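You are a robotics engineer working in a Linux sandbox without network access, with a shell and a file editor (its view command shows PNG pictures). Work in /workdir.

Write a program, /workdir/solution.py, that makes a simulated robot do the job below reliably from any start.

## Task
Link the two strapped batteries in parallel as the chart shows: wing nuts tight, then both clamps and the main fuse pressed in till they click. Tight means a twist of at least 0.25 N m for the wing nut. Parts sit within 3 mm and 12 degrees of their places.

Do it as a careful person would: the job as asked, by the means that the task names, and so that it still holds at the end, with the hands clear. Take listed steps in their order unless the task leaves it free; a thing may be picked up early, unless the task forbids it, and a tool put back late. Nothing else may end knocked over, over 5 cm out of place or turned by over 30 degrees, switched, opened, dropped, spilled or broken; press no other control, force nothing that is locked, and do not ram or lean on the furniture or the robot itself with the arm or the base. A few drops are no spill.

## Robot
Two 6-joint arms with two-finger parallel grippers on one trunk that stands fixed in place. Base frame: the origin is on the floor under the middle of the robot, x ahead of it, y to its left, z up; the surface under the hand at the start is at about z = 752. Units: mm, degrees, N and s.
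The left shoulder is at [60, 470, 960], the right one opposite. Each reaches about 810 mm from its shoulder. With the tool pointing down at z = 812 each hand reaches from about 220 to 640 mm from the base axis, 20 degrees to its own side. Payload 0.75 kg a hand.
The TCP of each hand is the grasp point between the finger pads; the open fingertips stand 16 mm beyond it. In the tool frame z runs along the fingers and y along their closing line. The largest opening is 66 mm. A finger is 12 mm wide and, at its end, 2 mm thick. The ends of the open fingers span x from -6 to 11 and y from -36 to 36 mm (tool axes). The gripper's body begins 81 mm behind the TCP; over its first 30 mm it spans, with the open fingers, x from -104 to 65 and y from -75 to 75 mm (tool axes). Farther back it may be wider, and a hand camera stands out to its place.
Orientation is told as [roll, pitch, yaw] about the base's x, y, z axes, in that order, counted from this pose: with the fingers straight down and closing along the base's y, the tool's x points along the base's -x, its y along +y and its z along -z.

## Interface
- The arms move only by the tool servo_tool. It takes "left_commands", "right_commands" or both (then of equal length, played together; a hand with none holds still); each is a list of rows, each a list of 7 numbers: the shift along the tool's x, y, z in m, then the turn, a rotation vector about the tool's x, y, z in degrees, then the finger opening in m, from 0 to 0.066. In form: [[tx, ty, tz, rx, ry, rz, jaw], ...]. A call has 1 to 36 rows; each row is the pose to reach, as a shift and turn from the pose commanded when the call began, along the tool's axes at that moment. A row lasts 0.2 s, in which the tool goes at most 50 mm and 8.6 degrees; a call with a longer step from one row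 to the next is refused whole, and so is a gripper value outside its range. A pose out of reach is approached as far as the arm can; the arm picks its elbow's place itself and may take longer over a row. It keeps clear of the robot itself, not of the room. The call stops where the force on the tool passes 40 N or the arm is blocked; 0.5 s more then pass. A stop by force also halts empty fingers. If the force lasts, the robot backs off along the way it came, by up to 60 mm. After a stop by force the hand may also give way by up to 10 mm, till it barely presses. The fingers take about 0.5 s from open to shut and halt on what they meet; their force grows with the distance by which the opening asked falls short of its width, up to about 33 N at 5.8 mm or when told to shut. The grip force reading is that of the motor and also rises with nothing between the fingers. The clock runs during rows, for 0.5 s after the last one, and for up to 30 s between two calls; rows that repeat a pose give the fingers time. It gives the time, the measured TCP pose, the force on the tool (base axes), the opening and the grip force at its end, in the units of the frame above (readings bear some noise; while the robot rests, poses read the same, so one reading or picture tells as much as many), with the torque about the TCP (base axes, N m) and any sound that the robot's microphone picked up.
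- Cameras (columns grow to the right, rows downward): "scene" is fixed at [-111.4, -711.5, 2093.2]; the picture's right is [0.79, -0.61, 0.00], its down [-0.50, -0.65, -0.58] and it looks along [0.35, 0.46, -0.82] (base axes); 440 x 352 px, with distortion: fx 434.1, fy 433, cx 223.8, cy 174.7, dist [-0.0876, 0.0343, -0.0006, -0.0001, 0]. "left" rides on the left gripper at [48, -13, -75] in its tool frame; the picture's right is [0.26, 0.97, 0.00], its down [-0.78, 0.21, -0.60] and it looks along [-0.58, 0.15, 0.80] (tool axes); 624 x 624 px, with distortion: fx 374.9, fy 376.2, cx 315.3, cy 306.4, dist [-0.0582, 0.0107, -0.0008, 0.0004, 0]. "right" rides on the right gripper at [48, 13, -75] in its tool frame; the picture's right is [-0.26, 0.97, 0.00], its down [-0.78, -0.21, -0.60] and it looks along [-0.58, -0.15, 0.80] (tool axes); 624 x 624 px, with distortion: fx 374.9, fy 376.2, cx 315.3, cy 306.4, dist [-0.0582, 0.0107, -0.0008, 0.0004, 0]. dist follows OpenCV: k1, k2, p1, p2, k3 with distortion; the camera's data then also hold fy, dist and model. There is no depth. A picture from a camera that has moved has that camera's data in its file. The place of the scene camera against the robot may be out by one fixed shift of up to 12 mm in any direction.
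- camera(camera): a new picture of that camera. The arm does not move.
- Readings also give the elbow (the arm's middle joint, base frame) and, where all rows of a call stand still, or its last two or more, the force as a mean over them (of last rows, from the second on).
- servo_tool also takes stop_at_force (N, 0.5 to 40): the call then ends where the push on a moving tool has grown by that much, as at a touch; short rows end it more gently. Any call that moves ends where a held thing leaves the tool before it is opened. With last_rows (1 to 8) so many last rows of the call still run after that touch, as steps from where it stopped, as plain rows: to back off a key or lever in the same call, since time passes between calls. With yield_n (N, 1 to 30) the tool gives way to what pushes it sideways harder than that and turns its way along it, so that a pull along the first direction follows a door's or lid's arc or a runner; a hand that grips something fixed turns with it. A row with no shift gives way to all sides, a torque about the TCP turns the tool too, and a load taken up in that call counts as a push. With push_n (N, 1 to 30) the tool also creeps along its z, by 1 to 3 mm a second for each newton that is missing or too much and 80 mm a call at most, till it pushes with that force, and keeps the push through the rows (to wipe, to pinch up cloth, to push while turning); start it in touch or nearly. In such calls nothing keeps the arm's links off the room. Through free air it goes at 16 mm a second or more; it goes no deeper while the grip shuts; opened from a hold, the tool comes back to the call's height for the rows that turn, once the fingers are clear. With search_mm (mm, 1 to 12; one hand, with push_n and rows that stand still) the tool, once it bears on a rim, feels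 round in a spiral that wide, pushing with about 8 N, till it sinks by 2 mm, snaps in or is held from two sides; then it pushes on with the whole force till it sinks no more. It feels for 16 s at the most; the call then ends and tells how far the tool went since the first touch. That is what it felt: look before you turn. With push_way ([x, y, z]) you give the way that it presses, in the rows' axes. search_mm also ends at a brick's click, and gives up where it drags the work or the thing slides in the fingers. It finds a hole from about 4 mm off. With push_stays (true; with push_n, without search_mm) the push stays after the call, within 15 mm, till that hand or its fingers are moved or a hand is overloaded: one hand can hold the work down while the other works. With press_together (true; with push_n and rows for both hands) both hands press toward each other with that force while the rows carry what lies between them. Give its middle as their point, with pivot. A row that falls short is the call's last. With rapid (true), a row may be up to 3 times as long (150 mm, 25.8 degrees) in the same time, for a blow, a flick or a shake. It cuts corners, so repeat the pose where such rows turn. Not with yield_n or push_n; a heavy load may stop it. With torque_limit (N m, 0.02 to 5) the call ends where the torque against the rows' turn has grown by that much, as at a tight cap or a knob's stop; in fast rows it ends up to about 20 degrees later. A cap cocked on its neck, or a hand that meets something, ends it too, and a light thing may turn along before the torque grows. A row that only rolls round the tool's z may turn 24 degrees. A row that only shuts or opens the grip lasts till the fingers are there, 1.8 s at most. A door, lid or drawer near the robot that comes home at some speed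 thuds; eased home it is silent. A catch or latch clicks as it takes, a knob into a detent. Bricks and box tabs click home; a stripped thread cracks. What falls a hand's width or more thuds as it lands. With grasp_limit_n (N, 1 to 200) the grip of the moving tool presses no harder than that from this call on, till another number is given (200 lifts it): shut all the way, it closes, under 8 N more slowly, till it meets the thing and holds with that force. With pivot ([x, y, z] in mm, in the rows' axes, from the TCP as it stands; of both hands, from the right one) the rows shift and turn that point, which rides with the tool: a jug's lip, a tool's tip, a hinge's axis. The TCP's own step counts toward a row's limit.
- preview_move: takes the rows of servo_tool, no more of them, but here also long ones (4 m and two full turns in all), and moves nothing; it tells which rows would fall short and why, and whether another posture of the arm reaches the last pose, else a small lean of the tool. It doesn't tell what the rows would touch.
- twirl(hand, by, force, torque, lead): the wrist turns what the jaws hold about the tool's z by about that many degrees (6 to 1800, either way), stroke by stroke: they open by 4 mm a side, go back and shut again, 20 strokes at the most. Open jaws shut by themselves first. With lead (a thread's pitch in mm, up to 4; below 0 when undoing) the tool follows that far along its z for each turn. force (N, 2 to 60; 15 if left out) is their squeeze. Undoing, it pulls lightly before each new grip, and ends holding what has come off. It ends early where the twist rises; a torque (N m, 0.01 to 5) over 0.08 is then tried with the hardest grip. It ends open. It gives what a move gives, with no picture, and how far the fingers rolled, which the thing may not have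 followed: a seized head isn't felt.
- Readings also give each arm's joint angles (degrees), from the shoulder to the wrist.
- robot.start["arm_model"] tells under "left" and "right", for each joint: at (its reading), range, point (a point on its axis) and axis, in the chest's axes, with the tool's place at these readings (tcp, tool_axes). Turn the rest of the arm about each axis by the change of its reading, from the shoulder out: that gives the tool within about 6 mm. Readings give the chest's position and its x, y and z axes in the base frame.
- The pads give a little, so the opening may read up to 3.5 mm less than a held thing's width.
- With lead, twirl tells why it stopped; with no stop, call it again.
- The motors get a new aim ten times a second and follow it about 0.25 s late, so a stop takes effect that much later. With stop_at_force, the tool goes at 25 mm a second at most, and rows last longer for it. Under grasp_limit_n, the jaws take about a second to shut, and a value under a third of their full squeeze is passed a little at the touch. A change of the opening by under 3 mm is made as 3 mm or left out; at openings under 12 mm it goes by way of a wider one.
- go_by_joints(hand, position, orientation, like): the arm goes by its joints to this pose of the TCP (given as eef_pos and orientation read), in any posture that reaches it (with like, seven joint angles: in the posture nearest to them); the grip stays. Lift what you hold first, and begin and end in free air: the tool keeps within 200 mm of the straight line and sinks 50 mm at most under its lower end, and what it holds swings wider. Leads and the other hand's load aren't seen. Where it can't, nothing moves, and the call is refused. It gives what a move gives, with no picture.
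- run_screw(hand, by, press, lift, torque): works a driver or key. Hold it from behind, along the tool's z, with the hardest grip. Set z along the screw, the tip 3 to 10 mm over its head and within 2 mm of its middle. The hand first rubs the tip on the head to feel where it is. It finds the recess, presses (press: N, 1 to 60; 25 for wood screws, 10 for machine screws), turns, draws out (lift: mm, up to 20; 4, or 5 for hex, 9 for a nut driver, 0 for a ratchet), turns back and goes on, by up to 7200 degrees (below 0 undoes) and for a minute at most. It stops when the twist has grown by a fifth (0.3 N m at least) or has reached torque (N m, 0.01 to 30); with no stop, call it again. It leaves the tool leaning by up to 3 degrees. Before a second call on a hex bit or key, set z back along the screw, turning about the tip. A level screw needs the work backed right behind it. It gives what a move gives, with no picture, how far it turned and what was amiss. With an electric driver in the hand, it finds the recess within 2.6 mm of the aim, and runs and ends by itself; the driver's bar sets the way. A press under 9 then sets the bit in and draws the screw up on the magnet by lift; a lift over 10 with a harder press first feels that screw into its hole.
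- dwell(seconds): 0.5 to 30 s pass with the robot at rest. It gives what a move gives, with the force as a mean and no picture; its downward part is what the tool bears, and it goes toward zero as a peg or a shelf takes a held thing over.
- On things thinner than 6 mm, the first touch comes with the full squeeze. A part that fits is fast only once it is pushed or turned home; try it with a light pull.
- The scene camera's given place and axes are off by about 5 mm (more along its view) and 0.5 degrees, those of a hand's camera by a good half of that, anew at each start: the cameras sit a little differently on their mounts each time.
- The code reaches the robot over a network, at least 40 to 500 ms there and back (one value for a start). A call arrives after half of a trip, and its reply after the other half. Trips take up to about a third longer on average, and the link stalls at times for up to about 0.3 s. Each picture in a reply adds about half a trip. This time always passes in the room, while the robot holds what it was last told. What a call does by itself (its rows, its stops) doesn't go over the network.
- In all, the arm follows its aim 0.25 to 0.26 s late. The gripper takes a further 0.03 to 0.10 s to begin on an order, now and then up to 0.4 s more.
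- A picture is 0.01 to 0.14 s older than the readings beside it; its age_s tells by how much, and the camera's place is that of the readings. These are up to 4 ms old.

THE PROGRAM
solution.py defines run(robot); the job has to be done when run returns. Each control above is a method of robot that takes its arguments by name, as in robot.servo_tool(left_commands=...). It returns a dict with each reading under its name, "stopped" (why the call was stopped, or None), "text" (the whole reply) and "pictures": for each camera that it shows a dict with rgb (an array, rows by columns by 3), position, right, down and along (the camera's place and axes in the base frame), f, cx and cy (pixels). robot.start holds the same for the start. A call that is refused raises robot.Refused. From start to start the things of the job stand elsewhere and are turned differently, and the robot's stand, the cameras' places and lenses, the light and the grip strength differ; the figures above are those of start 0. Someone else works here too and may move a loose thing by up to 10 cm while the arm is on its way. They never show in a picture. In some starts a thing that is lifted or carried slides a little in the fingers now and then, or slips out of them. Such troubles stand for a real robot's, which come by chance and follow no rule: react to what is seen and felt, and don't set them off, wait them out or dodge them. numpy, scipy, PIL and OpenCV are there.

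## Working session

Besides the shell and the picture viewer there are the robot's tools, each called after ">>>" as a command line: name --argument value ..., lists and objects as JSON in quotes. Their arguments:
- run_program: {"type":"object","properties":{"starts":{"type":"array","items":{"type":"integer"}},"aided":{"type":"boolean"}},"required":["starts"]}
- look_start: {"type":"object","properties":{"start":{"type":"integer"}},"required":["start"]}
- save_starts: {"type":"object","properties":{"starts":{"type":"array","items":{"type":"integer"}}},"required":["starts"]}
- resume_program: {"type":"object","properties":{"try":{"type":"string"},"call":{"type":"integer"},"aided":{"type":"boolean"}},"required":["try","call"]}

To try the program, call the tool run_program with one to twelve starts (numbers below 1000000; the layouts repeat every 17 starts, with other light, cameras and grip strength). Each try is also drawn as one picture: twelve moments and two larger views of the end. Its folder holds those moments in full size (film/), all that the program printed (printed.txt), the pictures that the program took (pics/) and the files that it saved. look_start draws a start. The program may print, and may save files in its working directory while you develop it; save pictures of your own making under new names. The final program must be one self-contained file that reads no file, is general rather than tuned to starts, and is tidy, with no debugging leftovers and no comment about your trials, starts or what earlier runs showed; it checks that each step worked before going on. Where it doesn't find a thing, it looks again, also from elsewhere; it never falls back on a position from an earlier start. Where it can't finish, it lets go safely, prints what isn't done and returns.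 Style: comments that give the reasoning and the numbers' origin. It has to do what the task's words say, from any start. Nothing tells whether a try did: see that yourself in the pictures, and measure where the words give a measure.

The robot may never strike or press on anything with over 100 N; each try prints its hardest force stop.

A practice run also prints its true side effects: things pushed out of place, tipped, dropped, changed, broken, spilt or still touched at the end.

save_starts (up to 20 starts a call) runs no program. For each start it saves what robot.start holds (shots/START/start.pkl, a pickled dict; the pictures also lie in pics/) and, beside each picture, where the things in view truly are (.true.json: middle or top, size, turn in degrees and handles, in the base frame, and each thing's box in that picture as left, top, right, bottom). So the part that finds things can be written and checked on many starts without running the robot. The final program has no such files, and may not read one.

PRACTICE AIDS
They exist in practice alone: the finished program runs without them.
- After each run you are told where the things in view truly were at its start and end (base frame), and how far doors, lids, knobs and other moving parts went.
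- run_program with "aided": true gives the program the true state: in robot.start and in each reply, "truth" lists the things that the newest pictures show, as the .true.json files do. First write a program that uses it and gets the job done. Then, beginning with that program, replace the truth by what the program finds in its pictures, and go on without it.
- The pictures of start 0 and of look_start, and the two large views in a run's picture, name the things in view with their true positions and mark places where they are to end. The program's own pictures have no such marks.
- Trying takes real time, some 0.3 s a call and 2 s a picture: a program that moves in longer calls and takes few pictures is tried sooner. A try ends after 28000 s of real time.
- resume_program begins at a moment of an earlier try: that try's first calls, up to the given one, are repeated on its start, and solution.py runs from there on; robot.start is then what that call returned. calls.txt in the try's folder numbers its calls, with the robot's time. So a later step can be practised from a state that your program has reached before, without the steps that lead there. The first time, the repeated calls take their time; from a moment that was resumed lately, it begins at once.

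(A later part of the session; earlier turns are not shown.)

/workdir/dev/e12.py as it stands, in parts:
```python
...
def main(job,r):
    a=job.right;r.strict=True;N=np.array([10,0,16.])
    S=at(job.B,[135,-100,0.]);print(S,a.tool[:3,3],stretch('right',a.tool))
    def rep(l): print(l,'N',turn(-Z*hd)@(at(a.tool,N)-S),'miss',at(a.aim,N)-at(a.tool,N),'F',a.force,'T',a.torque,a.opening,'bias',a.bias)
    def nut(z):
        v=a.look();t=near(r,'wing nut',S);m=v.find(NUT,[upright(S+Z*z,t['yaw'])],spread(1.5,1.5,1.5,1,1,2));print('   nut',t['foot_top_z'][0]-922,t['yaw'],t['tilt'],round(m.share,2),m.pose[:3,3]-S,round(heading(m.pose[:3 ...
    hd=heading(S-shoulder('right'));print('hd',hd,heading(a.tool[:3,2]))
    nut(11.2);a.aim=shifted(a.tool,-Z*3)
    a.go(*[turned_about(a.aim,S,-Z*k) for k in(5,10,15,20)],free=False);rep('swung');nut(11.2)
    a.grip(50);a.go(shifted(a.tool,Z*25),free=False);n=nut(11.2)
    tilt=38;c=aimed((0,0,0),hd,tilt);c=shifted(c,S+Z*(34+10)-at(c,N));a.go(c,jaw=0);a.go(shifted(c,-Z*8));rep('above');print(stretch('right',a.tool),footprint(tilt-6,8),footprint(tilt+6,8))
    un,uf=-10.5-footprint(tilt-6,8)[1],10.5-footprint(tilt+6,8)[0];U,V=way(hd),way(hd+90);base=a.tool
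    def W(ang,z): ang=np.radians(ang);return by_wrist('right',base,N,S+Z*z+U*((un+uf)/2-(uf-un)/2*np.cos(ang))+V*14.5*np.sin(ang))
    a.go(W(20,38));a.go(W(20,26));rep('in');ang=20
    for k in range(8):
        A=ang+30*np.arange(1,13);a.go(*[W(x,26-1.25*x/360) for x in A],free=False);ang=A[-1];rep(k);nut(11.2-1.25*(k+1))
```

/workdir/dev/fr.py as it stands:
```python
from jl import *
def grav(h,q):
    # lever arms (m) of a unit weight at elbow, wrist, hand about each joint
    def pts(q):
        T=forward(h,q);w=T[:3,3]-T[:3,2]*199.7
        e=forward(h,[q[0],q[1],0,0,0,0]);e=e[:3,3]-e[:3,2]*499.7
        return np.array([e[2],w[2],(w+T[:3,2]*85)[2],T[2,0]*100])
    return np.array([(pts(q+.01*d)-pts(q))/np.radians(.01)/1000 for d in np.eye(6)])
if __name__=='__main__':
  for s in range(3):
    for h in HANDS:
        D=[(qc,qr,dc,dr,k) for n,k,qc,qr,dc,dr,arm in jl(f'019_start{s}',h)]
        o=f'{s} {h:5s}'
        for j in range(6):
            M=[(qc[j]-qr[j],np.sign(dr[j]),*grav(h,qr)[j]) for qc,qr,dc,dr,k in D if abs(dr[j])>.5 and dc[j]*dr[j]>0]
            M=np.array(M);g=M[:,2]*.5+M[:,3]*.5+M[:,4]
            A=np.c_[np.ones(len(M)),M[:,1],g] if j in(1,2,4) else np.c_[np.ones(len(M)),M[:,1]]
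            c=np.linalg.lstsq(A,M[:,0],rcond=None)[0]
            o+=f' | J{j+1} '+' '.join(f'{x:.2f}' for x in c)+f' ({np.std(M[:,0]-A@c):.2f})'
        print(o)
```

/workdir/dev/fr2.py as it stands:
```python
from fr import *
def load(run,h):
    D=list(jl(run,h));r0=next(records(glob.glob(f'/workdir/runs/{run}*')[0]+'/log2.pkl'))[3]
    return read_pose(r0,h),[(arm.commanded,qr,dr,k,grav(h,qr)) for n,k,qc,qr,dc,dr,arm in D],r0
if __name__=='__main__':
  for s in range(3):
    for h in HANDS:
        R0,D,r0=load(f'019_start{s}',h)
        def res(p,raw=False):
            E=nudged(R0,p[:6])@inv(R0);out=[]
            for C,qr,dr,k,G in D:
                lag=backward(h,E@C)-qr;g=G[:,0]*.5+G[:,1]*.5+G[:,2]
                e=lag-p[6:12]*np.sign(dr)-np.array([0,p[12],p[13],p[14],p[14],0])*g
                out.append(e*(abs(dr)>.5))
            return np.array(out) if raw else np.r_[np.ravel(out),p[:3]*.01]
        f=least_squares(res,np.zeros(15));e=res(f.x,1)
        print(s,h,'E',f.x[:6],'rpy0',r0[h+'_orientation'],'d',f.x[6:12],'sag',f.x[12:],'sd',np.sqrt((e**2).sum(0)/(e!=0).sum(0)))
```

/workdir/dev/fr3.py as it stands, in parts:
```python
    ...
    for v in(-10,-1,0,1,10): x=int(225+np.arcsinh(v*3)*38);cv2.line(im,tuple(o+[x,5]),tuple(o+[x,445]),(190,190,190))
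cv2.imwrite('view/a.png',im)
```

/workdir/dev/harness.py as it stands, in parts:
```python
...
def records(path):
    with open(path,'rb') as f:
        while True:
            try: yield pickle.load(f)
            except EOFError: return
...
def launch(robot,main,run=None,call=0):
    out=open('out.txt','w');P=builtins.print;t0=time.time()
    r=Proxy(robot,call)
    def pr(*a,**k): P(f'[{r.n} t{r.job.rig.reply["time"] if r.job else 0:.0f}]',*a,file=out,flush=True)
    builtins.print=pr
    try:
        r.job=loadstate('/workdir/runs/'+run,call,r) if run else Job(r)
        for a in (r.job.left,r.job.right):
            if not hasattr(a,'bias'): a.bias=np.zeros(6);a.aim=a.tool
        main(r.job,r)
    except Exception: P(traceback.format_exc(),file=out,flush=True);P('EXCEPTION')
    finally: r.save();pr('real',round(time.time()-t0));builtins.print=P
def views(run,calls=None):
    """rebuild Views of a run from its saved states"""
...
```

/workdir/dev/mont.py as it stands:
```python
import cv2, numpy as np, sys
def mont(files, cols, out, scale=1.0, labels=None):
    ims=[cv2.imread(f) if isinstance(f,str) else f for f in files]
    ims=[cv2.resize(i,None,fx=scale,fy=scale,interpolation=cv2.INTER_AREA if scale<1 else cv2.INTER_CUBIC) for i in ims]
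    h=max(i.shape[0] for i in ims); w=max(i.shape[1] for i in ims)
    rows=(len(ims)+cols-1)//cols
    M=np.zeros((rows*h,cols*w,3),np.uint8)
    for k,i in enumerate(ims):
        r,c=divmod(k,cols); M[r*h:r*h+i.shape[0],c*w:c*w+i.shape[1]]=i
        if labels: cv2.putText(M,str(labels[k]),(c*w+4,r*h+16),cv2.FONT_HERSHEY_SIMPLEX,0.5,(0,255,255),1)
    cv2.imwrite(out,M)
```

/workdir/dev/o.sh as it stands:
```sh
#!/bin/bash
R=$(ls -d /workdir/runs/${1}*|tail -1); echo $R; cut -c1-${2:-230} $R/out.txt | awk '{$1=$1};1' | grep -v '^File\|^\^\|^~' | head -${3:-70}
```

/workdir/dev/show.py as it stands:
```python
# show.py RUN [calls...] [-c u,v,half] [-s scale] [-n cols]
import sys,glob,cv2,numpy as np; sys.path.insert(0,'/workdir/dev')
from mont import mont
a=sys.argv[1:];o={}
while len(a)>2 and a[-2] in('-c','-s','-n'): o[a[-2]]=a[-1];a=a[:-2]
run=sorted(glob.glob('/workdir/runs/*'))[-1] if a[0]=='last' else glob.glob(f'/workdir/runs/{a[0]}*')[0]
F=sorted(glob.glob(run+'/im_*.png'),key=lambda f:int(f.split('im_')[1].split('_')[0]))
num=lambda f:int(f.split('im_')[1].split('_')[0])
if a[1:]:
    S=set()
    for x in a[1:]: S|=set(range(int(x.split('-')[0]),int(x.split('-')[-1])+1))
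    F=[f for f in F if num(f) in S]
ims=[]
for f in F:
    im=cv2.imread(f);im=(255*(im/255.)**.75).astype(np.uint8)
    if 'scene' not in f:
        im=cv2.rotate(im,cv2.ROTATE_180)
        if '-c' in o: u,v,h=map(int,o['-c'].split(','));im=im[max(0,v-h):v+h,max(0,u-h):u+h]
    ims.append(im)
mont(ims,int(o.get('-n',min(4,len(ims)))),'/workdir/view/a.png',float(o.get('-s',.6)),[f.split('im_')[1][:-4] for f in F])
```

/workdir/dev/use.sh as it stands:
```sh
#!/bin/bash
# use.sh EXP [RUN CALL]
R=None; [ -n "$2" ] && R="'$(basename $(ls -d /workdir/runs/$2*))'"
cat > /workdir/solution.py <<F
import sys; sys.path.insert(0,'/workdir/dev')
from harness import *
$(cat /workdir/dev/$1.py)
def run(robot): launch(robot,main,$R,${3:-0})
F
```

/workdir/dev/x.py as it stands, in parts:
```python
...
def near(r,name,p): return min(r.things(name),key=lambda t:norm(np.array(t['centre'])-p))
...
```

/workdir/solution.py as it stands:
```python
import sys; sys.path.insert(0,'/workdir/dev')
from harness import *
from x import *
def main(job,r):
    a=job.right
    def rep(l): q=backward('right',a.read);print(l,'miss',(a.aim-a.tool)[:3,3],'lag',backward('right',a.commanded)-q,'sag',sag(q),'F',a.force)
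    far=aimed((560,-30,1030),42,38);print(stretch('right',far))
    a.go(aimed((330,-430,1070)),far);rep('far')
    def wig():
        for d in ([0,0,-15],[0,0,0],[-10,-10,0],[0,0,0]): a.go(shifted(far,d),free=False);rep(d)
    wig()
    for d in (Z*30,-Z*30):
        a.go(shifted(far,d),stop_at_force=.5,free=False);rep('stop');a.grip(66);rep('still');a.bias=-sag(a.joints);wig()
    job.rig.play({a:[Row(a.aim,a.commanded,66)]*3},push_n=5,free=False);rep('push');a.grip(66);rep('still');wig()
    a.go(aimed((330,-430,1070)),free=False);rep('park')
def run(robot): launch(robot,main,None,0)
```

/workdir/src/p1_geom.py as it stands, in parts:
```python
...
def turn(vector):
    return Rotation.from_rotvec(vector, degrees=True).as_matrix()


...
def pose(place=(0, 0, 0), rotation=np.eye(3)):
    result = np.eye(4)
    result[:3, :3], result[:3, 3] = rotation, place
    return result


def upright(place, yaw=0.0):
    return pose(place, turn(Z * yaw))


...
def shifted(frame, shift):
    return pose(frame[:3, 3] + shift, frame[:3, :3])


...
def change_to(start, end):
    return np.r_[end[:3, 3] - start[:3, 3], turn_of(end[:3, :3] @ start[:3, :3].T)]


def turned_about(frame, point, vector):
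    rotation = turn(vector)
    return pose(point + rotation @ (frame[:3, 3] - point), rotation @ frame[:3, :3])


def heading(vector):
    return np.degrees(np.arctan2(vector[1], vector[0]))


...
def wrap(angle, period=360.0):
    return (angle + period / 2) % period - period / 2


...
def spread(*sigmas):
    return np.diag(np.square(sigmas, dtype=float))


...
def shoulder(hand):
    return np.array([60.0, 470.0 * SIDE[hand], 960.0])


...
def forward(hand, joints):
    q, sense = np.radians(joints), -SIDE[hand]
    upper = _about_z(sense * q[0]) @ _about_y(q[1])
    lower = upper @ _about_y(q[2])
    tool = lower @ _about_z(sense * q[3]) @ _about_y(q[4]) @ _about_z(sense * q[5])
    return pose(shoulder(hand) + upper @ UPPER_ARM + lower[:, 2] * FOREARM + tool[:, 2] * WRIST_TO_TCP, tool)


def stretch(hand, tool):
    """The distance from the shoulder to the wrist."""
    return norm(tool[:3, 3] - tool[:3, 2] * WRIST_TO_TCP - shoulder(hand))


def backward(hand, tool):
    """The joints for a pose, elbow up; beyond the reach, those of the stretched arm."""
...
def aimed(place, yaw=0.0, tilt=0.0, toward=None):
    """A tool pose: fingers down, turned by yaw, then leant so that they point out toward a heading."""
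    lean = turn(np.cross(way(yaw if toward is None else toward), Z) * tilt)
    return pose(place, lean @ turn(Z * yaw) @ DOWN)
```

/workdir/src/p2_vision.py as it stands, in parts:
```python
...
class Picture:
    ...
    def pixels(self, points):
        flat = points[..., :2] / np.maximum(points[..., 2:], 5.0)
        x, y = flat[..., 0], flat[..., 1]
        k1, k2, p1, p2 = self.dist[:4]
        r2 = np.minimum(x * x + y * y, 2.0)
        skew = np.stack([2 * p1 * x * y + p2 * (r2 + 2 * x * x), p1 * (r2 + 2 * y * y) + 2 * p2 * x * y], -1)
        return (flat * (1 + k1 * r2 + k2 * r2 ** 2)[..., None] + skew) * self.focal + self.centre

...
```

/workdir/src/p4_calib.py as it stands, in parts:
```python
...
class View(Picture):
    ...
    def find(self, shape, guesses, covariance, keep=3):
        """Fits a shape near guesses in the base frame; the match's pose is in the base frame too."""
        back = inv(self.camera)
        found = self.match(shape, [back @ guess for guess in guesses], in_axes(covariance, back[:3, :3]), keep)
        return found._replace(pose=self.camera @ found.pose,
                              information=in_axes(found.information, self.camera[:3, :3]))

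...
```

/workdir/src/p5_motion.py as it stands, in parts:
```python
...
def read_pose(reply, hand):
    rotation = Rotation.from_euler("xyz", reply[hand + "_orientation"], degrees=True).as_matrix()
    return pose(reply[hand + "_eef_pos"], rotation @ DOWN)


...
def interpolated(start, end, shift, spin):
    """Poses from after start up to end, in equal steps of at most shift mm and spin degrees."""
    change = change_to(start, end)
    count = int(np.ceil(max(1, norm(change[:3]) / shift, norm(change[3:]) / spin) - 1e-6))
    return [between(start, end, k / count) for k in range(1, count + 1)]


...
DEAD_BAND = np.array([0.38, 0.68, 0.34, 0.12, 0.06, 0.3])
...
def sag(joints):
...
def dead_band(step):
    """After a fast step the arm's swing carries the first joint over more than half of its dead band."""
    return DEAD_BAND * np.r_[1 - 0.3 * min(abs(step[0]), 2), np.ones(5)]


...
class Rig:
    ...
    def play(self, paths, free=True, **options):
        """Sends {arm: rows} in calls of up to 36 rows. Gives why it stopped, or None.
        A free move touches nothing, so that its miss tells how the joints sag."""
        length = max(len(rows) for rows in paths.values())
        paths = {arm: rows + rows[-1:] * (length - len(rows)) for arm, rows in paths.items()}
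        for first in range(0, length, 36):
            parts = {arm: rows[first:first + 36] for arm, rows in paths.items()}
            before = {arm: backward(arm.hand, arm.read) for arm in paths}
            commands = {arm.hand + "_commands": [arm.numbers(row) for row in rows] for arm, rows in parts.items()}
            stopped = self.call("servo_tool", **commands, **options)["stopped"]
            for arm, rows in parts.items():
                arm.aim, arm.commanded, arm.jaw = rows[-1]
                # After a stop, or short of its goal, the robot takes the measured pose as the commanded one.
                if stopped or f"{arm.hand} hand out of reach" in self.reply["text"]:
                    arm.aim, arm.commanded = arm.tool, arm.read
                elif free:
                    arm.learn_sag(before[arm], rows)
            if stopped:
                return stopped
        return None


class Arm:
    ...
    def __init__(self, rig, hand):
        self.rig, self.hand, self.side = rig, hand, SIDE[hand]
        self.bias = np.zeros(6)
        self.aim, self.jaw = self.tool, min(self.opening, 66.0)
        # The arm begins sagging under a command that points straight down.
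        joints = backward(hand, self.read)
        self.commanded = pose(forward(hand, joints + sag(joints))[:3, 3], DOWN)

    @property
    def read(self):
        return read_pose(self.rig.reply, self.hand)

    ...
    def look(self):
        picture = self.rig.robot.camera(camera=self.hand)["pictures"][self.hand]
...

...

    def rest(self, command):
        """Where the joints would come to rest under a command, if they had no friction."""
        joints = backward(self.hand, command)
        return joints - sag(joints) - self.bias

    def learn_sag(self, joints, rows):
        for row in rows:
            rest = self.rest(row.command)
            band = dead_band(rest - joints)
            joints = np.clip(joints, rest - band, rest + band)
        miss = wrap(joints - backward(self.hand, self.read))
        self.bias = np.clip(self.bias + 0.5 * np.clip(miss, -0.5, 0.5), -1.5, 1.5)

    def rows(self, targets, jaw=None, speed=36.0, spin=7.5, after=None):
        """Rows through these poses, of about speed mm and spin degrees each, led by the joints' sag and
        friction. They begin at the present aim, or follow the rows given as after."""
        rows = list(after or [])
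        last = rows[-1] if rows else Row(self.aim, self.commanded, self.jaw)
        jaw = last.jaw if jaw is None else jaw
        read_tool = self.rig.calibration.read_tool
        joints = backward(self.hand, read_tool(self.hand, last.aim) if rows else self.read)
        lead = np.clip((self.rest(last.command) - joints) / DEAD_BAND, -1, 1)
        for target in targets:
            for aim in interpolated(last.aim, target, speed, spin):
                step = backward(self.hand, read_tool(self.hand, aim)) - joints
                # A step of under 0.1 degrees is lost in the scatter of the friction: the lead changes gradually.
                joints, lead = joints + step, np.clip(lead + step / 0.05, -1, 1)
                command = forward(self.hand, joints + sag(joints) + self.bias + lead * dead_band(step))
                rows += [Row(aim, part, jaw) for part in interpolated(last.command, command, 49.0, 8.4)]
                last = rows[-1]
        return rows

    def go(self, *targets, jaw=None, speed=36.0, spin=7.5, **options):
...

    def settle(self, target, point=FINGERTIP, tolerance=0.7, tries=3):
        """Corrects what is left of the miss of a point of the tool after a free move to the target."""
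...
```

```bash
cd /workdir; cat > dev/fr5.py <<'E'
from fr2 import *
def jac(h,q): return np.array([change_to(forward(h,q),forward(h,q+.01*d))/.01 for d in np.eye(6)]).T
def tau(h,q,arm): J=jac(h,q);return np.degrees(J[:3].T@arm.force/1000)+J[3:].T@arm.torque
im=np.full((900,1350,3),255,np.uint8);col=[(255,0,0),(0,0,255),(0,150,0),(0,160,200),(200,0,200),(0,0,0)];i=0
for s in range(3):
    for h in HANDS:
        run=f'019_start{s}';D=list(jl(run,h));R0=read_pose(next(records(f'runs/{run}/log2.pkl'))[3],h)
        D=[(arm.commanded,qr,tau(h,qr,arm),sag(qr),k) for n,k,qc,qr,dc,dr,arm in D]
        def res(p,raw=False):
            E=pose(R0[:3,3]+p[:3],DOWN)@inv(R0)
            out=np.array([backward(h,E@C)-qr-sg*[0,p[3],p[4],p[5],p[5],0]+p[6:12]*t for C,qr,t,sg,k in D])
            return out if raw else out.ravel()
        f=least_squares(res,np.r_[0,0,8,1,1,1,np.ones(6)]);e=res(f.x,1);print(s,h,f.x[:6],'deg/Nm',f.x[6:],'sd',e.std(0),'mean',e.mean(0),'tau sd',np.std([d[2] for d in D],0))
        for d,ee in zip(D,e):
            for j in range(6): cv2.circle(im,(int(j%3*450+225+d[2][j]*[150,60,100,600,600,1200][j]),int(j//3*450+225-(ee[j]-f.x[6+j]*d[2][j])*140)),2,col[i],-1)
        i+=1
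cv2.imwrite('view/a.png',im)
E
python dev/fr5.py
```

```text
0 left [0.06 0.9  5.57 0.55 0.94 0.96] deg/Nm [ 0.58  0.36  0.29 -0.02  0.04  4.72] sd [0.26 0.57 0.41 0.22 0.31 0.3 ] mean [-0.13 -0.01  0.01  0.1  -0.02 -0.09] tau sd [0.24 0.58 1.05 0.12 0.65 0.05]
0 right [ 3.29 -1.92  7.57  0.62  0.81  0.43] deg/Nm [0.82 0.33 0.26 0.83 0.13 5.25] sd [0.27 0.53 0.23 0.22 0.21 0.26] mean [-0.38 -0.03  0.01 -0.19 -0.03  0.21] tau sd [0.2  0.5  0.98 0.1  0.61 0.04]
1 left [0.84 1.19 6.84 0.62 0.81 0.41] deg/Nm [0.27 0.57 0.3  0.01 0.1  5.02] sd [0.31 0.56 0.35 0.21 0.29 0.32] mean [-0.12 -0.    0.   -0.04 -0.    0.04] tau sd [0.24 0.54 0.93 0.1  0.62 0.04]
1 right [ 2.88 -1.49  6.75  0.55  1.03  0.36] deg/Nm [0.67 0.45 0.25 0.37 0.1  4.77] sd [0.25 0.48 0.32 0.22 0.26 0.25] mean [-0.32 -0.03  0.01 -0.06 -0.04  0.15] tau sd [0.22 0.44 0.95 0.1  0.62 0.04]
2 left [0.55 2.17 8.24 0.63 0.65 0.77] deg/Nm [0.42 0.58 0.33 0.54 0.06 4.22] sd [0.28 0.55 0.24 0.19 0.24 0.26] mean [-0.18 -0.01  0.01 -0.04 -0.02  0.06] tau sd [0.23 0.54 0.92 0.1  0.6  0.05]
2 right [ 1.93 -0.21  6.08  0.53  1.19  0.26] deg/Nm [0.74 0.16 0.31 0.21 0.08 5.67] sd [0.25 0.53 0.27 0.21 0.19 0.29] mean [-0.15 -0.01  0.   -0.06  0.    0.11] tau sd [0.24 0.5  1.21 0.1  0.76 0.05]
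```

View /workdir/view/a.png

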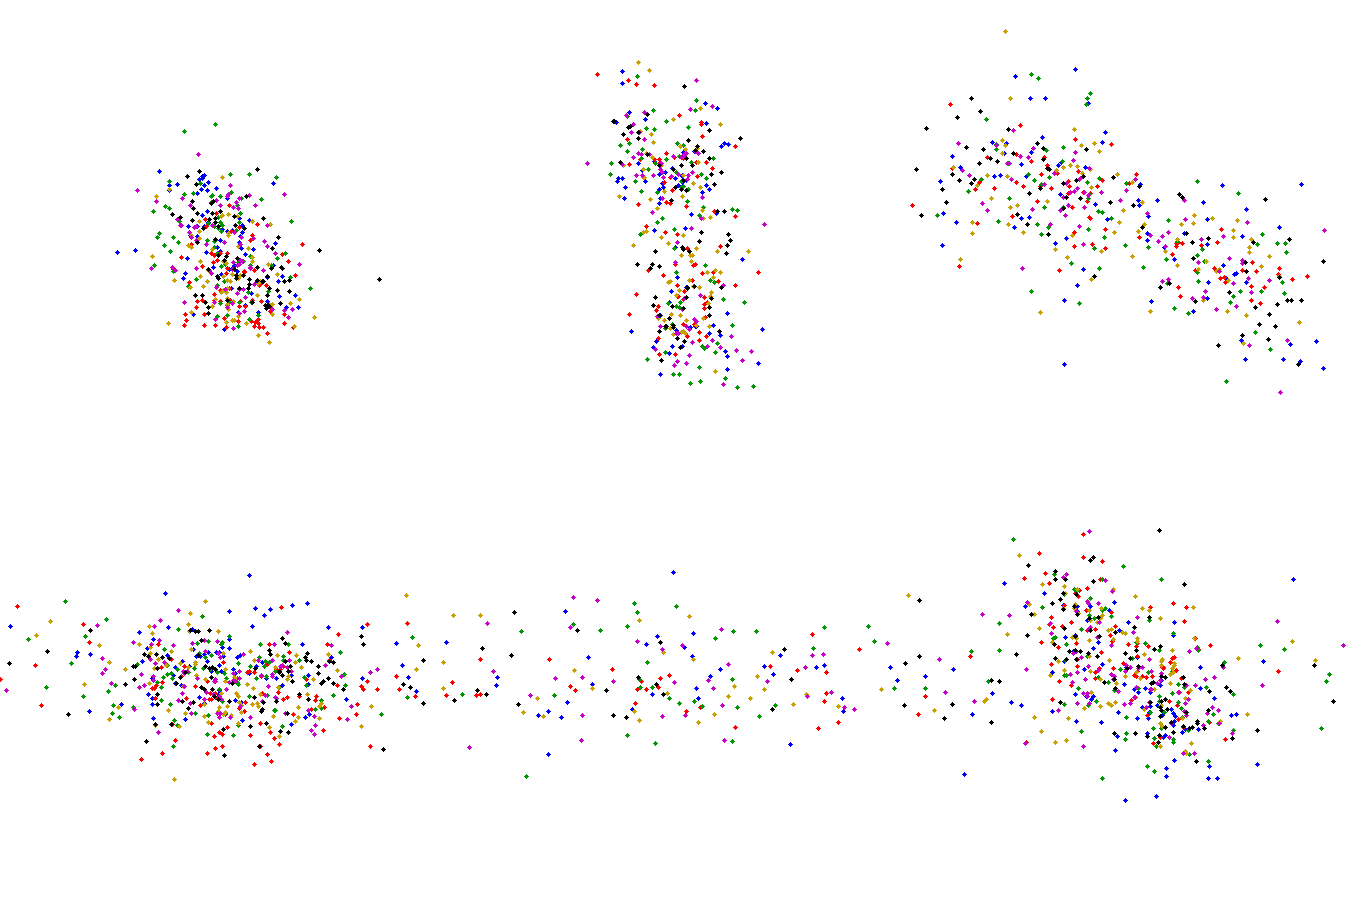

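```bash
cd /workdir; cat > dev/fr6.py <<'E'
from fr2 import *
DATA=[]
for s in range(3):
    for h in HANDS:
        run=f'019_start{s}';R0=read_pose(next(records(f'runs/{run}/log2.pkl'))[3],h);q=backward(h,R0)
        DATA.append((h,R0,pose(forward(h,q+sag(q))[:3,3],DOWN),[(arm.commanded,qr,dr,k) for n,k,qc,qr,dc,dr,arm in jl(run,h)]))
def ev(gb,ge,gp):
    out=[]
    for h,R0,C0,D in DATA:
        E=C0@inv(R0);b=np.zeros(6)
        for C,qr,dr,k in D:
            q0=qr-dr;qc=backward(h,E@C);rest=qc-sag(qc)-b;d=dead_band((rest-q0)/k)
            pred=np.clip(q0,rest-d,rest+d);e=pred-qr;b+=gb*e
            E=forward(h,qc-ge*e)@inv(forward(h,qc))@E
            m=at(forward(h,pred),FINGERTIP)-at(forward(h,qr),FINGERTIP);E=shifted(E,-gp*m);out.append([*m,k])
    o=np.array(out);print(gb,ge,gp,'short',np.sqrt((o[o[:,3]==1,:3]**2).mean(0)),'long',np.sqrt((o[o[:,3]>1,:3]**2).mean(0)))
for a in((.5,0,0),(.3,0,0),(0,.5,0),(0,.3,0),(0,0,.5),(0,0,.7),(0,.1,.4),(.1,0,.4)): ev(*a)
E
python dev/fr6.py
```

```text
0.5 0 0 short [1.02 0.85 1.18] long [2.52 1.8  3.82]
0.3 0 0 short [1.12 0.95 1.27] long [2.44 1.71 3.93]
0 0.5 0 short [0.98 0.77 1.11] long [2.12 1.72 3.57]
0 0.3 0 short [1.02 0.79 1.1 ] long [2.09 1.74 3.6 ]
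0 0 0.5 short [1.37 0.93 2.26] long [2.89 1.92 4.13]
0 0 0.7 short [1.36 0.93 2.34] long [2.94 1.95 4.12]
0 0.1 0.4 short [1.08 0.83 1.54] long [2.12 1.83 3.66]
0.1 0 0.4 short [1.16 0.85 1.58] long [2.56 1.77 3.77]
```

```bash
cd /workdir; python - <<'E'
p='/workdir/src/p5_motion.py';s=open(p).read()
s=s.replace('''                # After a stop, or short of its goal, the robot takes the measured pose as the commanded one.
                if stopped or f"{arm.hand} hand out of reach" in self.reply["text"]:
                    arm.aim, arm.commanded = arm.tool, arm.read
                elif free:
                    arm.learn_sag(before[arm], rows)''','''                if stopped or f"{arm.hand} hand out of reach" in self.reply["text"]:
                    arm.lose_track()
                elif free:
                    arm.keep_track(before[arm], rows)''')
s=s.replace("so that its miss tells how the joints sag.","so that its miss tells where the command really is.")
s=s.replace('''        self.bias = np.zeros(6)
        self.aim, self.jaw = self.tool, min(self.opening, 66.0)
        # The arm begins sagging under a command that points straight down.
        joints = backward(hand, self.read)
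        self.commanded = pose(forward(hand, joints + sag(joints))[:3, 3], DOWN)
''','''        self.jaw = min(self.opening, 66.0)
        self.lose_track()
        self.commanded[:3, :3] = DOWN           # the arms begin with the fingers told to point straight down
''')
a=s.index("    def rest(self");b=s.index("    def rows(self")
s=s[:a]+'''    def rest(self, command):
        """Where the joints would come to rest under a command, if they had no friction."""
        joints = backward(self.hand, command)
        return joints - sag(joints)

    def lose_track(self):
        """Rows count from the commanded pose, which no reading gives; after a stop it has to be guessed."""
        joints = backward(self.hand, self.read)
        self.aim, self.commanded, self.doubt = self.tool, forward(self.hand, joints + sag(joints)), 1.0

    def keep_track(self, joints, rows):
        """Corrects the guess of the commanded pose by how far the joints ended from where they should."""
        for row in rows:
            rest = self.rest(row.command)
            band = dead_band(rest - joints)
            joints = np.clip(joints, rest - band, rest + band)
        miss = np.clip(joints - backward(self.hand, self.read), -3 * self.doubt, 3 * self.doubt)
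        command = backward(self.hand, self.commanded)
        self.commanded = forward(self.hand, command - self.doubt * miss) @ inv(forward(self.hand, command)) @ self.commanded
        self.doubt = max(0.4, 0.75 * self.doubt)

'''+s[b:]
s=s.replace(" + self.bias + lead"," + lead")
open(p,'w').write(s)
p='/workdir/dev/harness.py';s=open(p).read()
s=s.replace("if not hasattr(a,'bias'): a.bias=np.zeros(6);a.aim=a.tool","if not hasattr(a,'doubt'): a.lose_track()")
open(p,'w').write(s)
s=open('/workdir/dev/e12.py').read()
s=s.replace(",'bias',a.bias","").replace("    nut(11.2);a.aim=shifted(a.tool,-Z*3)","    a.aim=shifted(a.tool,-Z*2)").replace("rep('swung');nut(11.2)","rep('swung')")
s=s[:s.index("    a.go(W(20,38))")]+'''    a.go(W(20,38));a.go(W(20,25));rep('in');ang=20
    for k in range(13):
        A=ang+30*np.arange(1,3 if k<6 else 13);a.go(*[W(x,25-1.25*x/360) for x in A],free=False);ang=A[-1];rep(ang)
        if k%2 or k>5: nut(10.2-1.25*ang/360)
'''
open('/workdir/dev/e12.py','w').write(s)
E
dev/use.sh e12 014 112
```

```text
(no output)
```

>>> resume_program --try "014_start0" --call 112 --aided true

```text
start 0: the program ran to its end; ended at 143 s after 31 calls; force stops 0; side effects: twin red nut1 is still touched; picture: runs/023_start0/film.png
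truly, at the start (base frame, mm): red ring lug middle [266.0, -259.0, 746.0], turned -95.0 degrees; red ring lug middle [331.0, -409.0, 746.0], turned 141.0 degrees; black ring lug middle [315.0, 541.0, 746.0], turned -69.0 degrees; black ring lug middle [296.0, 379.0, 746.0], turned 55.0 degrees; wing nut middle [365.0, -215.0, 751.0], turned -33.0 degrees; wing nut middle [363.0, -319.0, 751.0], turned 14.0 degrees; red push-on clamp middle [630.0, -429.0, 752.0], turned 174.0 degrees; wing nut middle [411.0, 356.0, 751.0], turned -22.0 degrees; wing nut middle [363.0, 401.0, 751.0], turned 5.0 degrees; black push-on clamp middle [607.0, 566.0, 752.0], turned 5.0 degrees; main fuse middle [583.0, 501.0, 759.0], turned -3.0 degrees; red link middle [275.0, -344.0, 745.0]
truly, at the end (base frame, mm): red ring lug middle [302.0, 151.0, 929.0], turned -127.0 degrees; red ring lug middle [277.0, -11.0, 929.0], turned 109.0 degrees; black ring lug middle [315.0, 541.0, 746.0], turned -69.0 degrees; black ring lug middle [296.0, 379.0, 746.0], turned 55.0 degrees; wing nut middle [555.0, -30.0, 943.0], turned 42.0 degrees; red push-on clamp middle [630.0, -429.0, 752.0], turned 174.0 degrees; wing nut middle [411.0, 356.0, 751.0], turned -22.0 degrees; wing nut middle [363.0, 401.0, 751.0], turned 5.0 degrees; black push-on clamp middle [607.0, 566.0, 752.0], turned 5.0 degrees; main fuse middle [583.0, 501.0, 759.0], turned -3.0 degrees; battery chart middle [789.0, 70.0, 1003.0], turned -90.0 degrees; red link middle [264.0, 74.0, 925.0]; black link middle [331.0, 457.0, 745.0]; black feed middle [497.0, 467.0, 745.0]; red feed middle [491.0, -332.0, 745.0]; fuse rest middle [583.0, 499.0, 746.0], turned -3.0 degrees
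```

```bash
cd /workdir; dev/o.sh
```

```text
/workdir/runs/023_start0
[112 t106] [554.22 -28.89 922.14] [553.1 -30.54 962.57] 580.8116011276645
[112 t106] hd 41.74965888298539 52.26224424318266
[113 t108] swung N [-2. 0.8 21.3] miss [ 0.7 -0.52 -1.74] F [-6.3 -7.5 0.2] T [0. 0.09 0.08] 36.9
[116 t110] nut 11.0 -56.0 0 0.76 [ 0.24 1.04 10.29] -56.3
[118 t112] above N [ 0.51 1.2 37.41] miss [ 0.42 -1.23 -1.41] F [ 6.7 5.4 -0.1] T [-0.05 0.05 -0.03] 0.0
[118 t112] 565.8071684608261 (np.float64(-7.438028634305969), np.float64(8.480480961564261)) (np.float64(-11.463397936314756), np.float64(7.193398003386513))
[120 t114] in N [-18.08 5.2 29.78] miss [ 0.41 0.05 -4.78] F [3.7 3.4 1. ] T [-0.05 0.02 0.03] 0.0
[121 t115] 80 N [-4.79 20.4 22.51] miss [ 6.12 -2.75 2.21] F [1. 2.2 1.3] T [-0.02 0.06 -0.01] 0.0
[122 t116] 140 N [15.79 11.69 26.01] miss [ 2.62 -0.85 -1.5 ] F [-1.7 0.7 1.9] T [-0.03 0.07 0.04] 0.0
[123 t116] nut 11.0 -116.0 0 0.77 [0.45 1.09 9.61] -115.1
[124 t117] 200 N [19.62 6.07 25.01] miss [ 8.18 -7.49 -0.7 ] F [-4.3 -0.1 -0.4] T [0.04 0.03 0. ] 0.0
[125 t118] 260 N [ 5.21 -3.42 25.35] miss [ 7.11 -8.21 -1.25] F [-7. -3.9 0.6] T [ 0.03 -0.03 0.03] 0.0
[126 t118] nut 10.0 -176.0 0 0.72 [0.52 0.98 9.17] -175.5
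[127 t119] 320 N [-15.21 -10.2 20.71] miss [0.18 1.34 3.18] F [-4.4 -3.8 -1.8] T [ 0.02 -0.04 -0.05] 0.0
[128 t120] 380 N [-20.26 5.34 19.98] miss [2.12 1.39 3.71] F [-2. -2.7 0.7] T [-0.04 -0.03 -0.06] 0.0
[129 t120] nut 10.0 -178.0 0 0.0 [ 0. -0. 8.88] -178.0
[130 t123] 740 N [-10.07 0.31 30.06] miss [-8.82 -1.64 -7.63] F [10. 8.3 2.4] T [ 0.26 -0.35 -0.07] 0.0
[131 t123] nut 10.0 49.0 0 0.81 [0.26 0.7 9.17] 48.8
[132 t126] 1100 N [-9.35 1.41 29.27] miss [-8.62 -2.95 -8.09] F [12.6 9.2 3.5] T [ 0.2 -0.32 -0.04] 0.0
[133 t126] nut 10.0 43.0 0 0.85 [0.4 0.51 9.08] 43.5
[134 t130] 1460 N [-9.91 -1.29 29.97] miss [-10. -0.56 -10.04] F [14.5 9.1 6.1] T [ 0.09 -0.22 -0.05] 0.0
[135 t130] nut 10.0 37.0 0 0.85 [0.26 0.64 9.3 ] 37.6
[136 t133] 1820 N [-8.63 -1.39 28.69] miss [-11.03 -1.34 -10.01] F [14.1 9.4 5.8] T [ 0.2 -0.29 -0.04] 0.0
[137 t133] nut 10.0 38.0 0 0.87 [0.26 0.85 9.16] 38.7
[138 t136] 2180 N [-9.03 -0.71 28.78] miss [-10.28 -1.58 -11.35] F [9.9 5.6 5.3] T [ 0.22 -0.3 -0.01] 0.0
[139 t136] nut 10.0 39.0 0 0.86 [0.15 0.42 9.02] 39.1
[140 t139] 2540 N [-9.35 -1.51 29.17] miss [-10.57 -0.76 -12.99] F [10.4 6.7 3.9] T [ 0.18 -0.34 -0.03] 0.0
[141 t139] nut 10.0 38.0 0 0.4 [0.2 0.55 5.05] 38.6
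[142 t142] 2900 N [-7.72 -0.46 27.7 ] miss [-11.09 -2.63 -12.77] F [16.6 11.6 2.7] T [ 0.19 -0.29 -0.06] 0.0
[143 t142] nut 10.0 42.0 0 0.35 [-1.46 -0.6 -0.36] 42.6
[143 t142] real 56
```

```bash
cd /workdir
cat > dev/e14.py <<'E'
from x import *
def main(job,r):
    L,R=job.left,job.right;r.strict=True
    job.rig.play({L:L.rows([aimed((400,190,1110),-90,50)],jaw=66),R:R.rows([aimed((400,-130,1020),90)],jaw=30)})
    L.look()
    for y in (45,0,-45,-90): R.go(aimed((400,-130,1020),y));L.look()
    R.go(aimed((400,-130,1020),90));R.go(aimed((400,-130,1150),90,85));L.look()
E
dev/use.sh e14 007 25
```

```text
(no output)
```

>>> resume_program --try "007_start0" --call 25 --aided true

```text
start 0: the program ran to its end; ended at 55 s after 13 calls; force stops 0; side effects: none; picture: runs/024_start0/film.png
truly, at the start (base frame, mm): red ring lug middle [266.0, -259.0, 746.0], turned -95.0 degrees; red ring lug middle [331.0, -409.0, 746.0], turned 141.0 degrees; black ring lug middle [315.0, 541.0, 746.0], turned -69.0 degrees; black ring lug middle [296.0, 379.0, 746.0], turned 55.0 degrees; wing nut middle [365.0, -215.0, 751.0], turned -33.0 degrees; wing nut middle [363.0, -319.0, 751.0], turned 14.0 degrees; red push-on clamp middle [630.0, -429.0, 752.0], turned 174.0 degrees; wing nut middle [411.0, 356.0, 751.0], turned -22.0 degrees; wing nut middle [363.0, 401.0, 751.0], turned 5.0 degrees; black push-on clamp middle [607.0, 566.0, 752.0], turned 5.0 degrees; main fuse middle [583.0, 501.0, 759.0], turned -3.0 degrees; red link middle [275.0, -344.0, 745.0]
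truly, at the end (base frame, mm): red ring lug middle [331.0, -409.0, 746.0], turned 141.0 degrees; black ring lug middle [315.0, 541.0, 746.0], turned -69.0 degrees; black ring lug middle [296.0, 379.0, 746.0], turned 55.0 degrees; red push-on clamp middle [630.0, -429.0, 752.0], turned 174.0 degrees; wing nut middle [363.0, 401.0, 751.0], turned 5.0 degrees; black push-on clamp middle [607.0, 566.0, 752.0], turned 5.0 degrees; main fuse middle [583.0, 501.0, 759.0], turned -3.0 degrees; battery chart middle [789.0, 70.0, 1003.0], turned -90.0 degrees
```

```bash
cd /workdir; dev/o.sh; python dev/show.py last -s .8 -n 3
```

```text
/workdir/runs/024_start0
[38 t55] real 45
```

View /workdir/view/a.png

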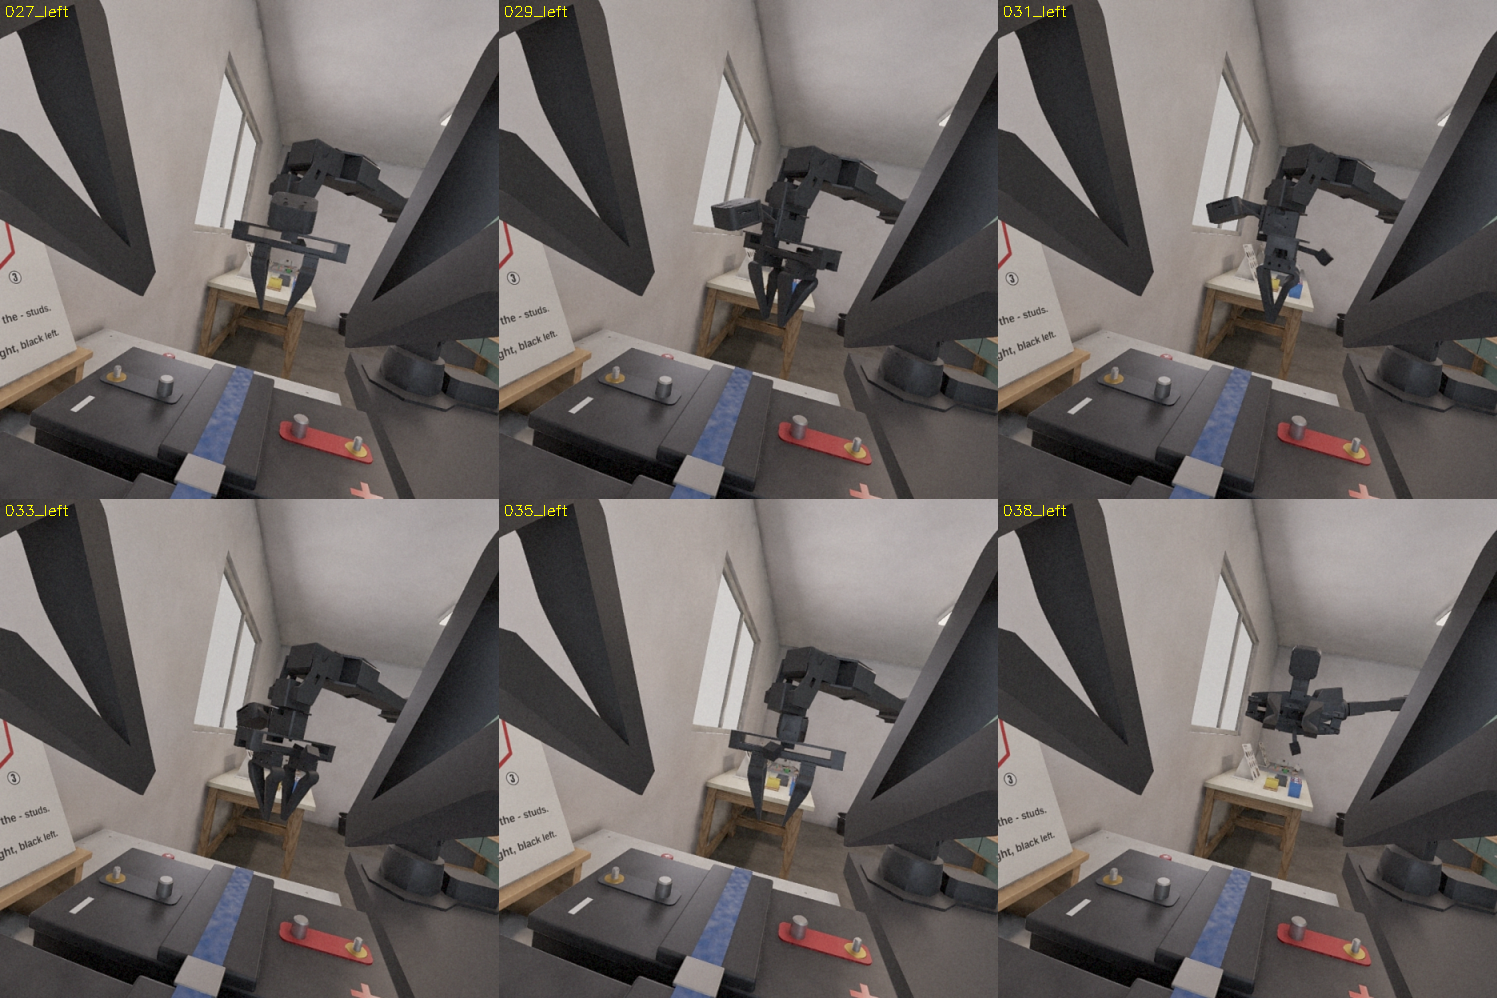

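```bash
cd /workdir; cat > /tmp/t.py <<'E'
import sys;sys.path.insert(0,'/workdir/dev')
from harness import *
ims=[]
for v in views('024',[31,35,38]):
    T=v.job.right.tool;s=2.2
    if v.n==38: A,B=np.meshgrid(np.arange(-100,100,1/s),np.arange(-130,130,1/s));P=np.stack([B,A,0*A-90],-1);o=(100,130)
    else:
        A,B=np.meshgrid(np.arange(-120,120,1/s),np.arange(-220,40,1/s));P=np.stack([A,0*A,B] if v.n==31 else [0*A,A,B],-1);o=(120,220)
    im=cv2.remap((255*(v.rgb[...,::-1]/255.)**.6).astype(np.uint8),v.pixels(at(inv(v.camera)@T,P)).astype(np.float32),None,cv2.INTER_CUBIC)
    for k in range(-220,141,20):
        c=(0,0,255) if k%100==0 else (0,200,200)
        im[::4,np.clip(int((k+o[0])*s),0,im.shape[1]-1)]=c;im[np.clip(int((k+o[1])*s),0,im.shape[0]-1),::4]=c
    ims.append(im)
cv2.imwrite('view/a.png',np.hstack([i[:570] for i in ims]))
E
python /tmp/t.py
```

```text
(no output)
```

View /workdir/view/a.png

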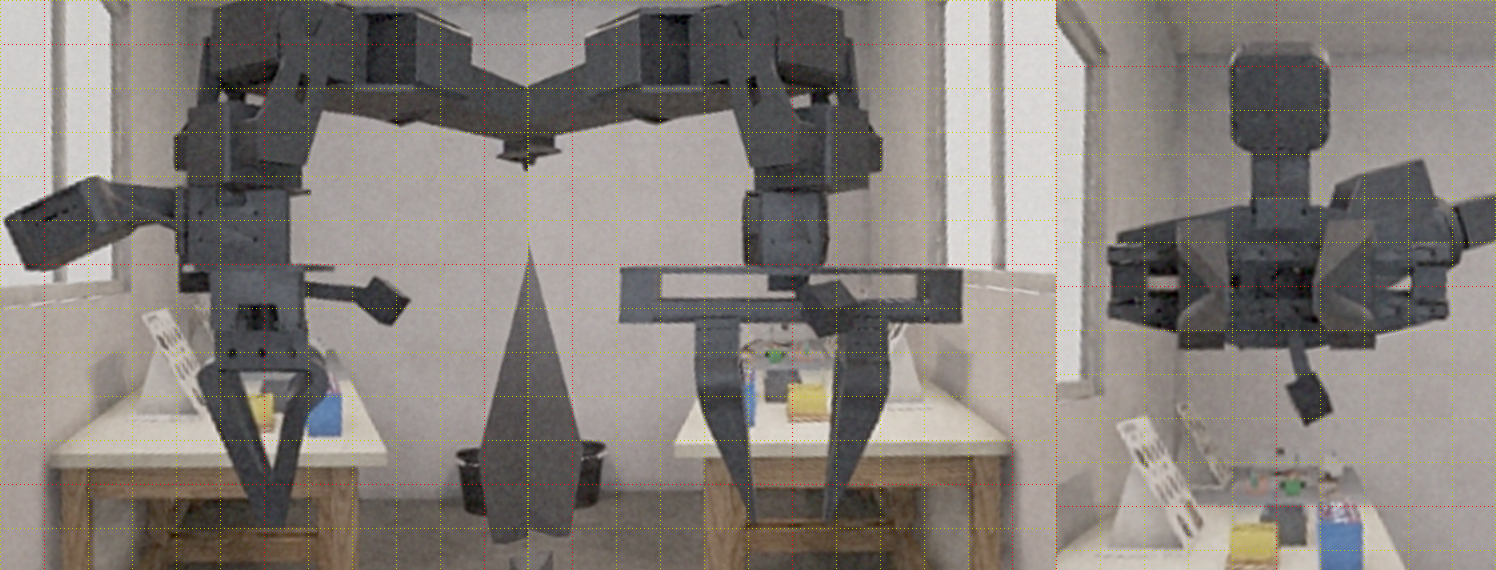

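```bash
cd /workdir
python - <<'E'
p='/workdir/src/p5_motion.py';s=open(p).read()
s=s.replace("def rows(self, targets, jaw=None, speed=36.0, spin=7.5, after=None):","def rows(self, targets, jaw=None, speed=36.0, spin=7.5, after=None, lead=None):")
s=s.replace("        lead = np.clip((self.rest(last.command) - joints) / DEAD_BAND, -1, 1)\n","        if lead is None:\n            lead = np.clip((self.rest(last.command) - joints) / DEAD_BAND, -1, 1)\n")
s=s.replace("interpolated(last.command, command, 49.0, 8.4)]","interpolated(last.command, command, 49.0, turn_limit)]")
s=s.replace("        read_tool = self.rig.calibration.read_tool\n","        read_tool, turn_limit = self.rig.calibration.read_tool, 8.4 if spin < 8.4 else 25.5      # rapid rows\n")
open(p,'w').write(s)
E
cat > dev/e15.py <<'E'
from x import *
def main(job,r):
    a=job.right;r.strict=True;P=np.array([0,0,16.])
    S=at(job.B,[135,-100,0.]);hd=heading(S-shoulder('right'));U,V=way(hd),way(hd+90)
    def rep(l): print(l,'P',turn(-Z*hd)@(at(a.tool,P)-S),'miss',turn(-Z*hd)@(at(a.aim,P)-at(a.tool,P)),'F',a.force,'T',a.torque,a.opening,a.joints[5])
    def nut(z):
        v=a.look();t=near(r,'wing nut',S);m=v.find(NUT,[upright(S+Z*z,t['yaw'])],spread(1.5,1.5,1.5,1,1,2));print('   nut',t['foot_top_z'][0]-922,t['yaw'],'a=%.0f'%wrap(hd-t['yaw'],180),round(m.share,2),m.pose[:3,3]-S)
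    zb=10.3
    def F(tilt,roll,lift=0):
        c=aimed((0,0,0),hd,tilt);c=shifted(c,S+Z*(zb+15)-U*3*np.sin(np.radians(tilt))-at(c,P))@pose(rotation=turn(Z*roll))
        return turned_about(c,shoulder('right'),-V*np.degrees(lift/norm(S-shoulder('right'))))
    a.go(shifted(a.tool,Z*10),jaw=28)
    for tilt in (40,47,33):
        a.go(F(tilt,-105,30),spin=20,rapid=True);a.go(F(tilt,-105,22));a.settle(F(tilt,-105,22),P);rep('tilt %d %.0f'%(tilt,stretch('right',a.tool)));rows=[]
        for k in range(5):
            rows=a.rows([F(tilt,-105),F(tilt,105)],spin=24,speed=14,after=rows,lead=None if rows else np.zeros(6));job.rig.play({a:rows},rapid=True,free=False);zb-=.625;rep(k);nut(zb)
            rows=a.rows([F(tilt,85,14),F(tilt,62,26),F(tilt,-105,26)],spin=24,speed=20)
        job.rig.play({a:rows},rapid=True)
E
dev/use.sh e15 023 116
```

```text
(no output)
```

>>> resume_program --try "023_start0" --call 116 --aided true

```text
start 0: the program ran to its end; ended at 118 s after 7 calls; force stops 0; side effects: twin red nut1 is still touched; picture: runs/025_start0/film.png
truly, at the start (base frame, mm): red ring lug middle [266.0, -259.0, 746.0], turned -95.0 degrees; red ring lug middle [331.0, -409.0, 746.0], turned 141.0 degrees; black ring lug middle [315.0, 541.0, 746.0], turned -69.0 degrees; black ring lug middle [296.0, 379.0, 746.0], turned 55.0 degrees; wing nut middle [365.0, -215.0, 751.0], turned -33.0 degrees; wing nut middle [363.0, -319.0, 751.0], turned 14.0 degrees; red push-on clamp middle [630.0, -429.0, 752.0], turned 174.0 degrees; wing nut middle [411.0, 356.0, 751.0], turned -22.0 degrees; wing nut middle [363.0, 401.0, 751.0], turned 5.0 degrees; black push-on clamp middle [607.0, 566.0, 752.0], turned 5.0 degrees; main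 fuse middle [583.0, 501.0, 759.0], turned -3.0 degrees; red link middle [275.0, -344.0, 745.0]
truly, at the end (base frame, mm): red ring lug middle [302.0, 151.0, 929.0], turned -127.0 degrees; red ring lug middle [277.0, -11.0, 929.0], turned 109.0 degrees; black ring lug middle [315.0, 541.0, 746.0], turned -69.0 degrees; black ring lug middle [296.0, 379.0, 746.0], turned 55.0 degrees; wing nut middle [365.0, -215.0, 751.0], turned -33.0 degrees; wing nut middle [555.0, -30.0, 944.0], turned -55.0 degrees; red push-on clamp middle [630.0, -429.0, 752.0], turned 174.0 degrees; wing nut middle [411.0, 356.0, 751.0], turned -22.0 degrees; wing nut middle [363.0, 401.0, 751.0], turned 5.0 degrees; black push-on clamp middle [607.0, 566.0, 752.0], turned 5.0 degrees; main fuse middle [583.0, 501.0, 759.0], turned -3.0 degrees; battery chart middle [789.0, 70.0, 1003.0], turned -90.0 degrees; red link middle [264.0, 74.0, 925.0]; black link middle [331.0, 457.0, 745.0]; red feed middle [491.0, -332.0, 745.0]; black feed middle [497.0, 467.0, 745.0]
EXCEPTION
```

```bash
cd /workdir; dev/o.sh; python dev/show.py last -c 312,360,150 -s 1 -n 5
```

```text
/workdir/runs/025_start0
[122 t116] tilt 40 545 P [-1.77 -0.11 47.56] miss [-0.1 0.11 -0.36] F [-4.5 -4. -0.4] T [ 0.01 0. -0.04] 27.7 -107.1
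[123 t116] < servo_tool right hand out of reach, approached as far as the arm can: row 6 (row 6: joint 6 at its end (1 is at the shoulder); short by 1.0 mm and 17.0 degrees)
Traceback (most recent call last):
main(r.job,r)
rows=a.rows([F(tilt,-105),F(tilt,105)],spin=24,speed=14,after=rows,lead=None if rows else np.zeros(6));job.rig.play({a:rows},rapid=True,free=False);zb-=.625;rep(k);nut(zb)
stopped = self.call("servo_tool", **commands, **options)["stopped"]
self.reply = getattr(self.robot, name)(**arguments)
if s.strict and name=='servo_tool' and (rep.get('stopped') and not ('stop_at_force' in a or 'torque_limit' in a or 'search_mm' in a) or 'out of reach' in rep['text']): raise RuntimeError('strict')
RuntimeError: strict

[123 t116] real 12
```

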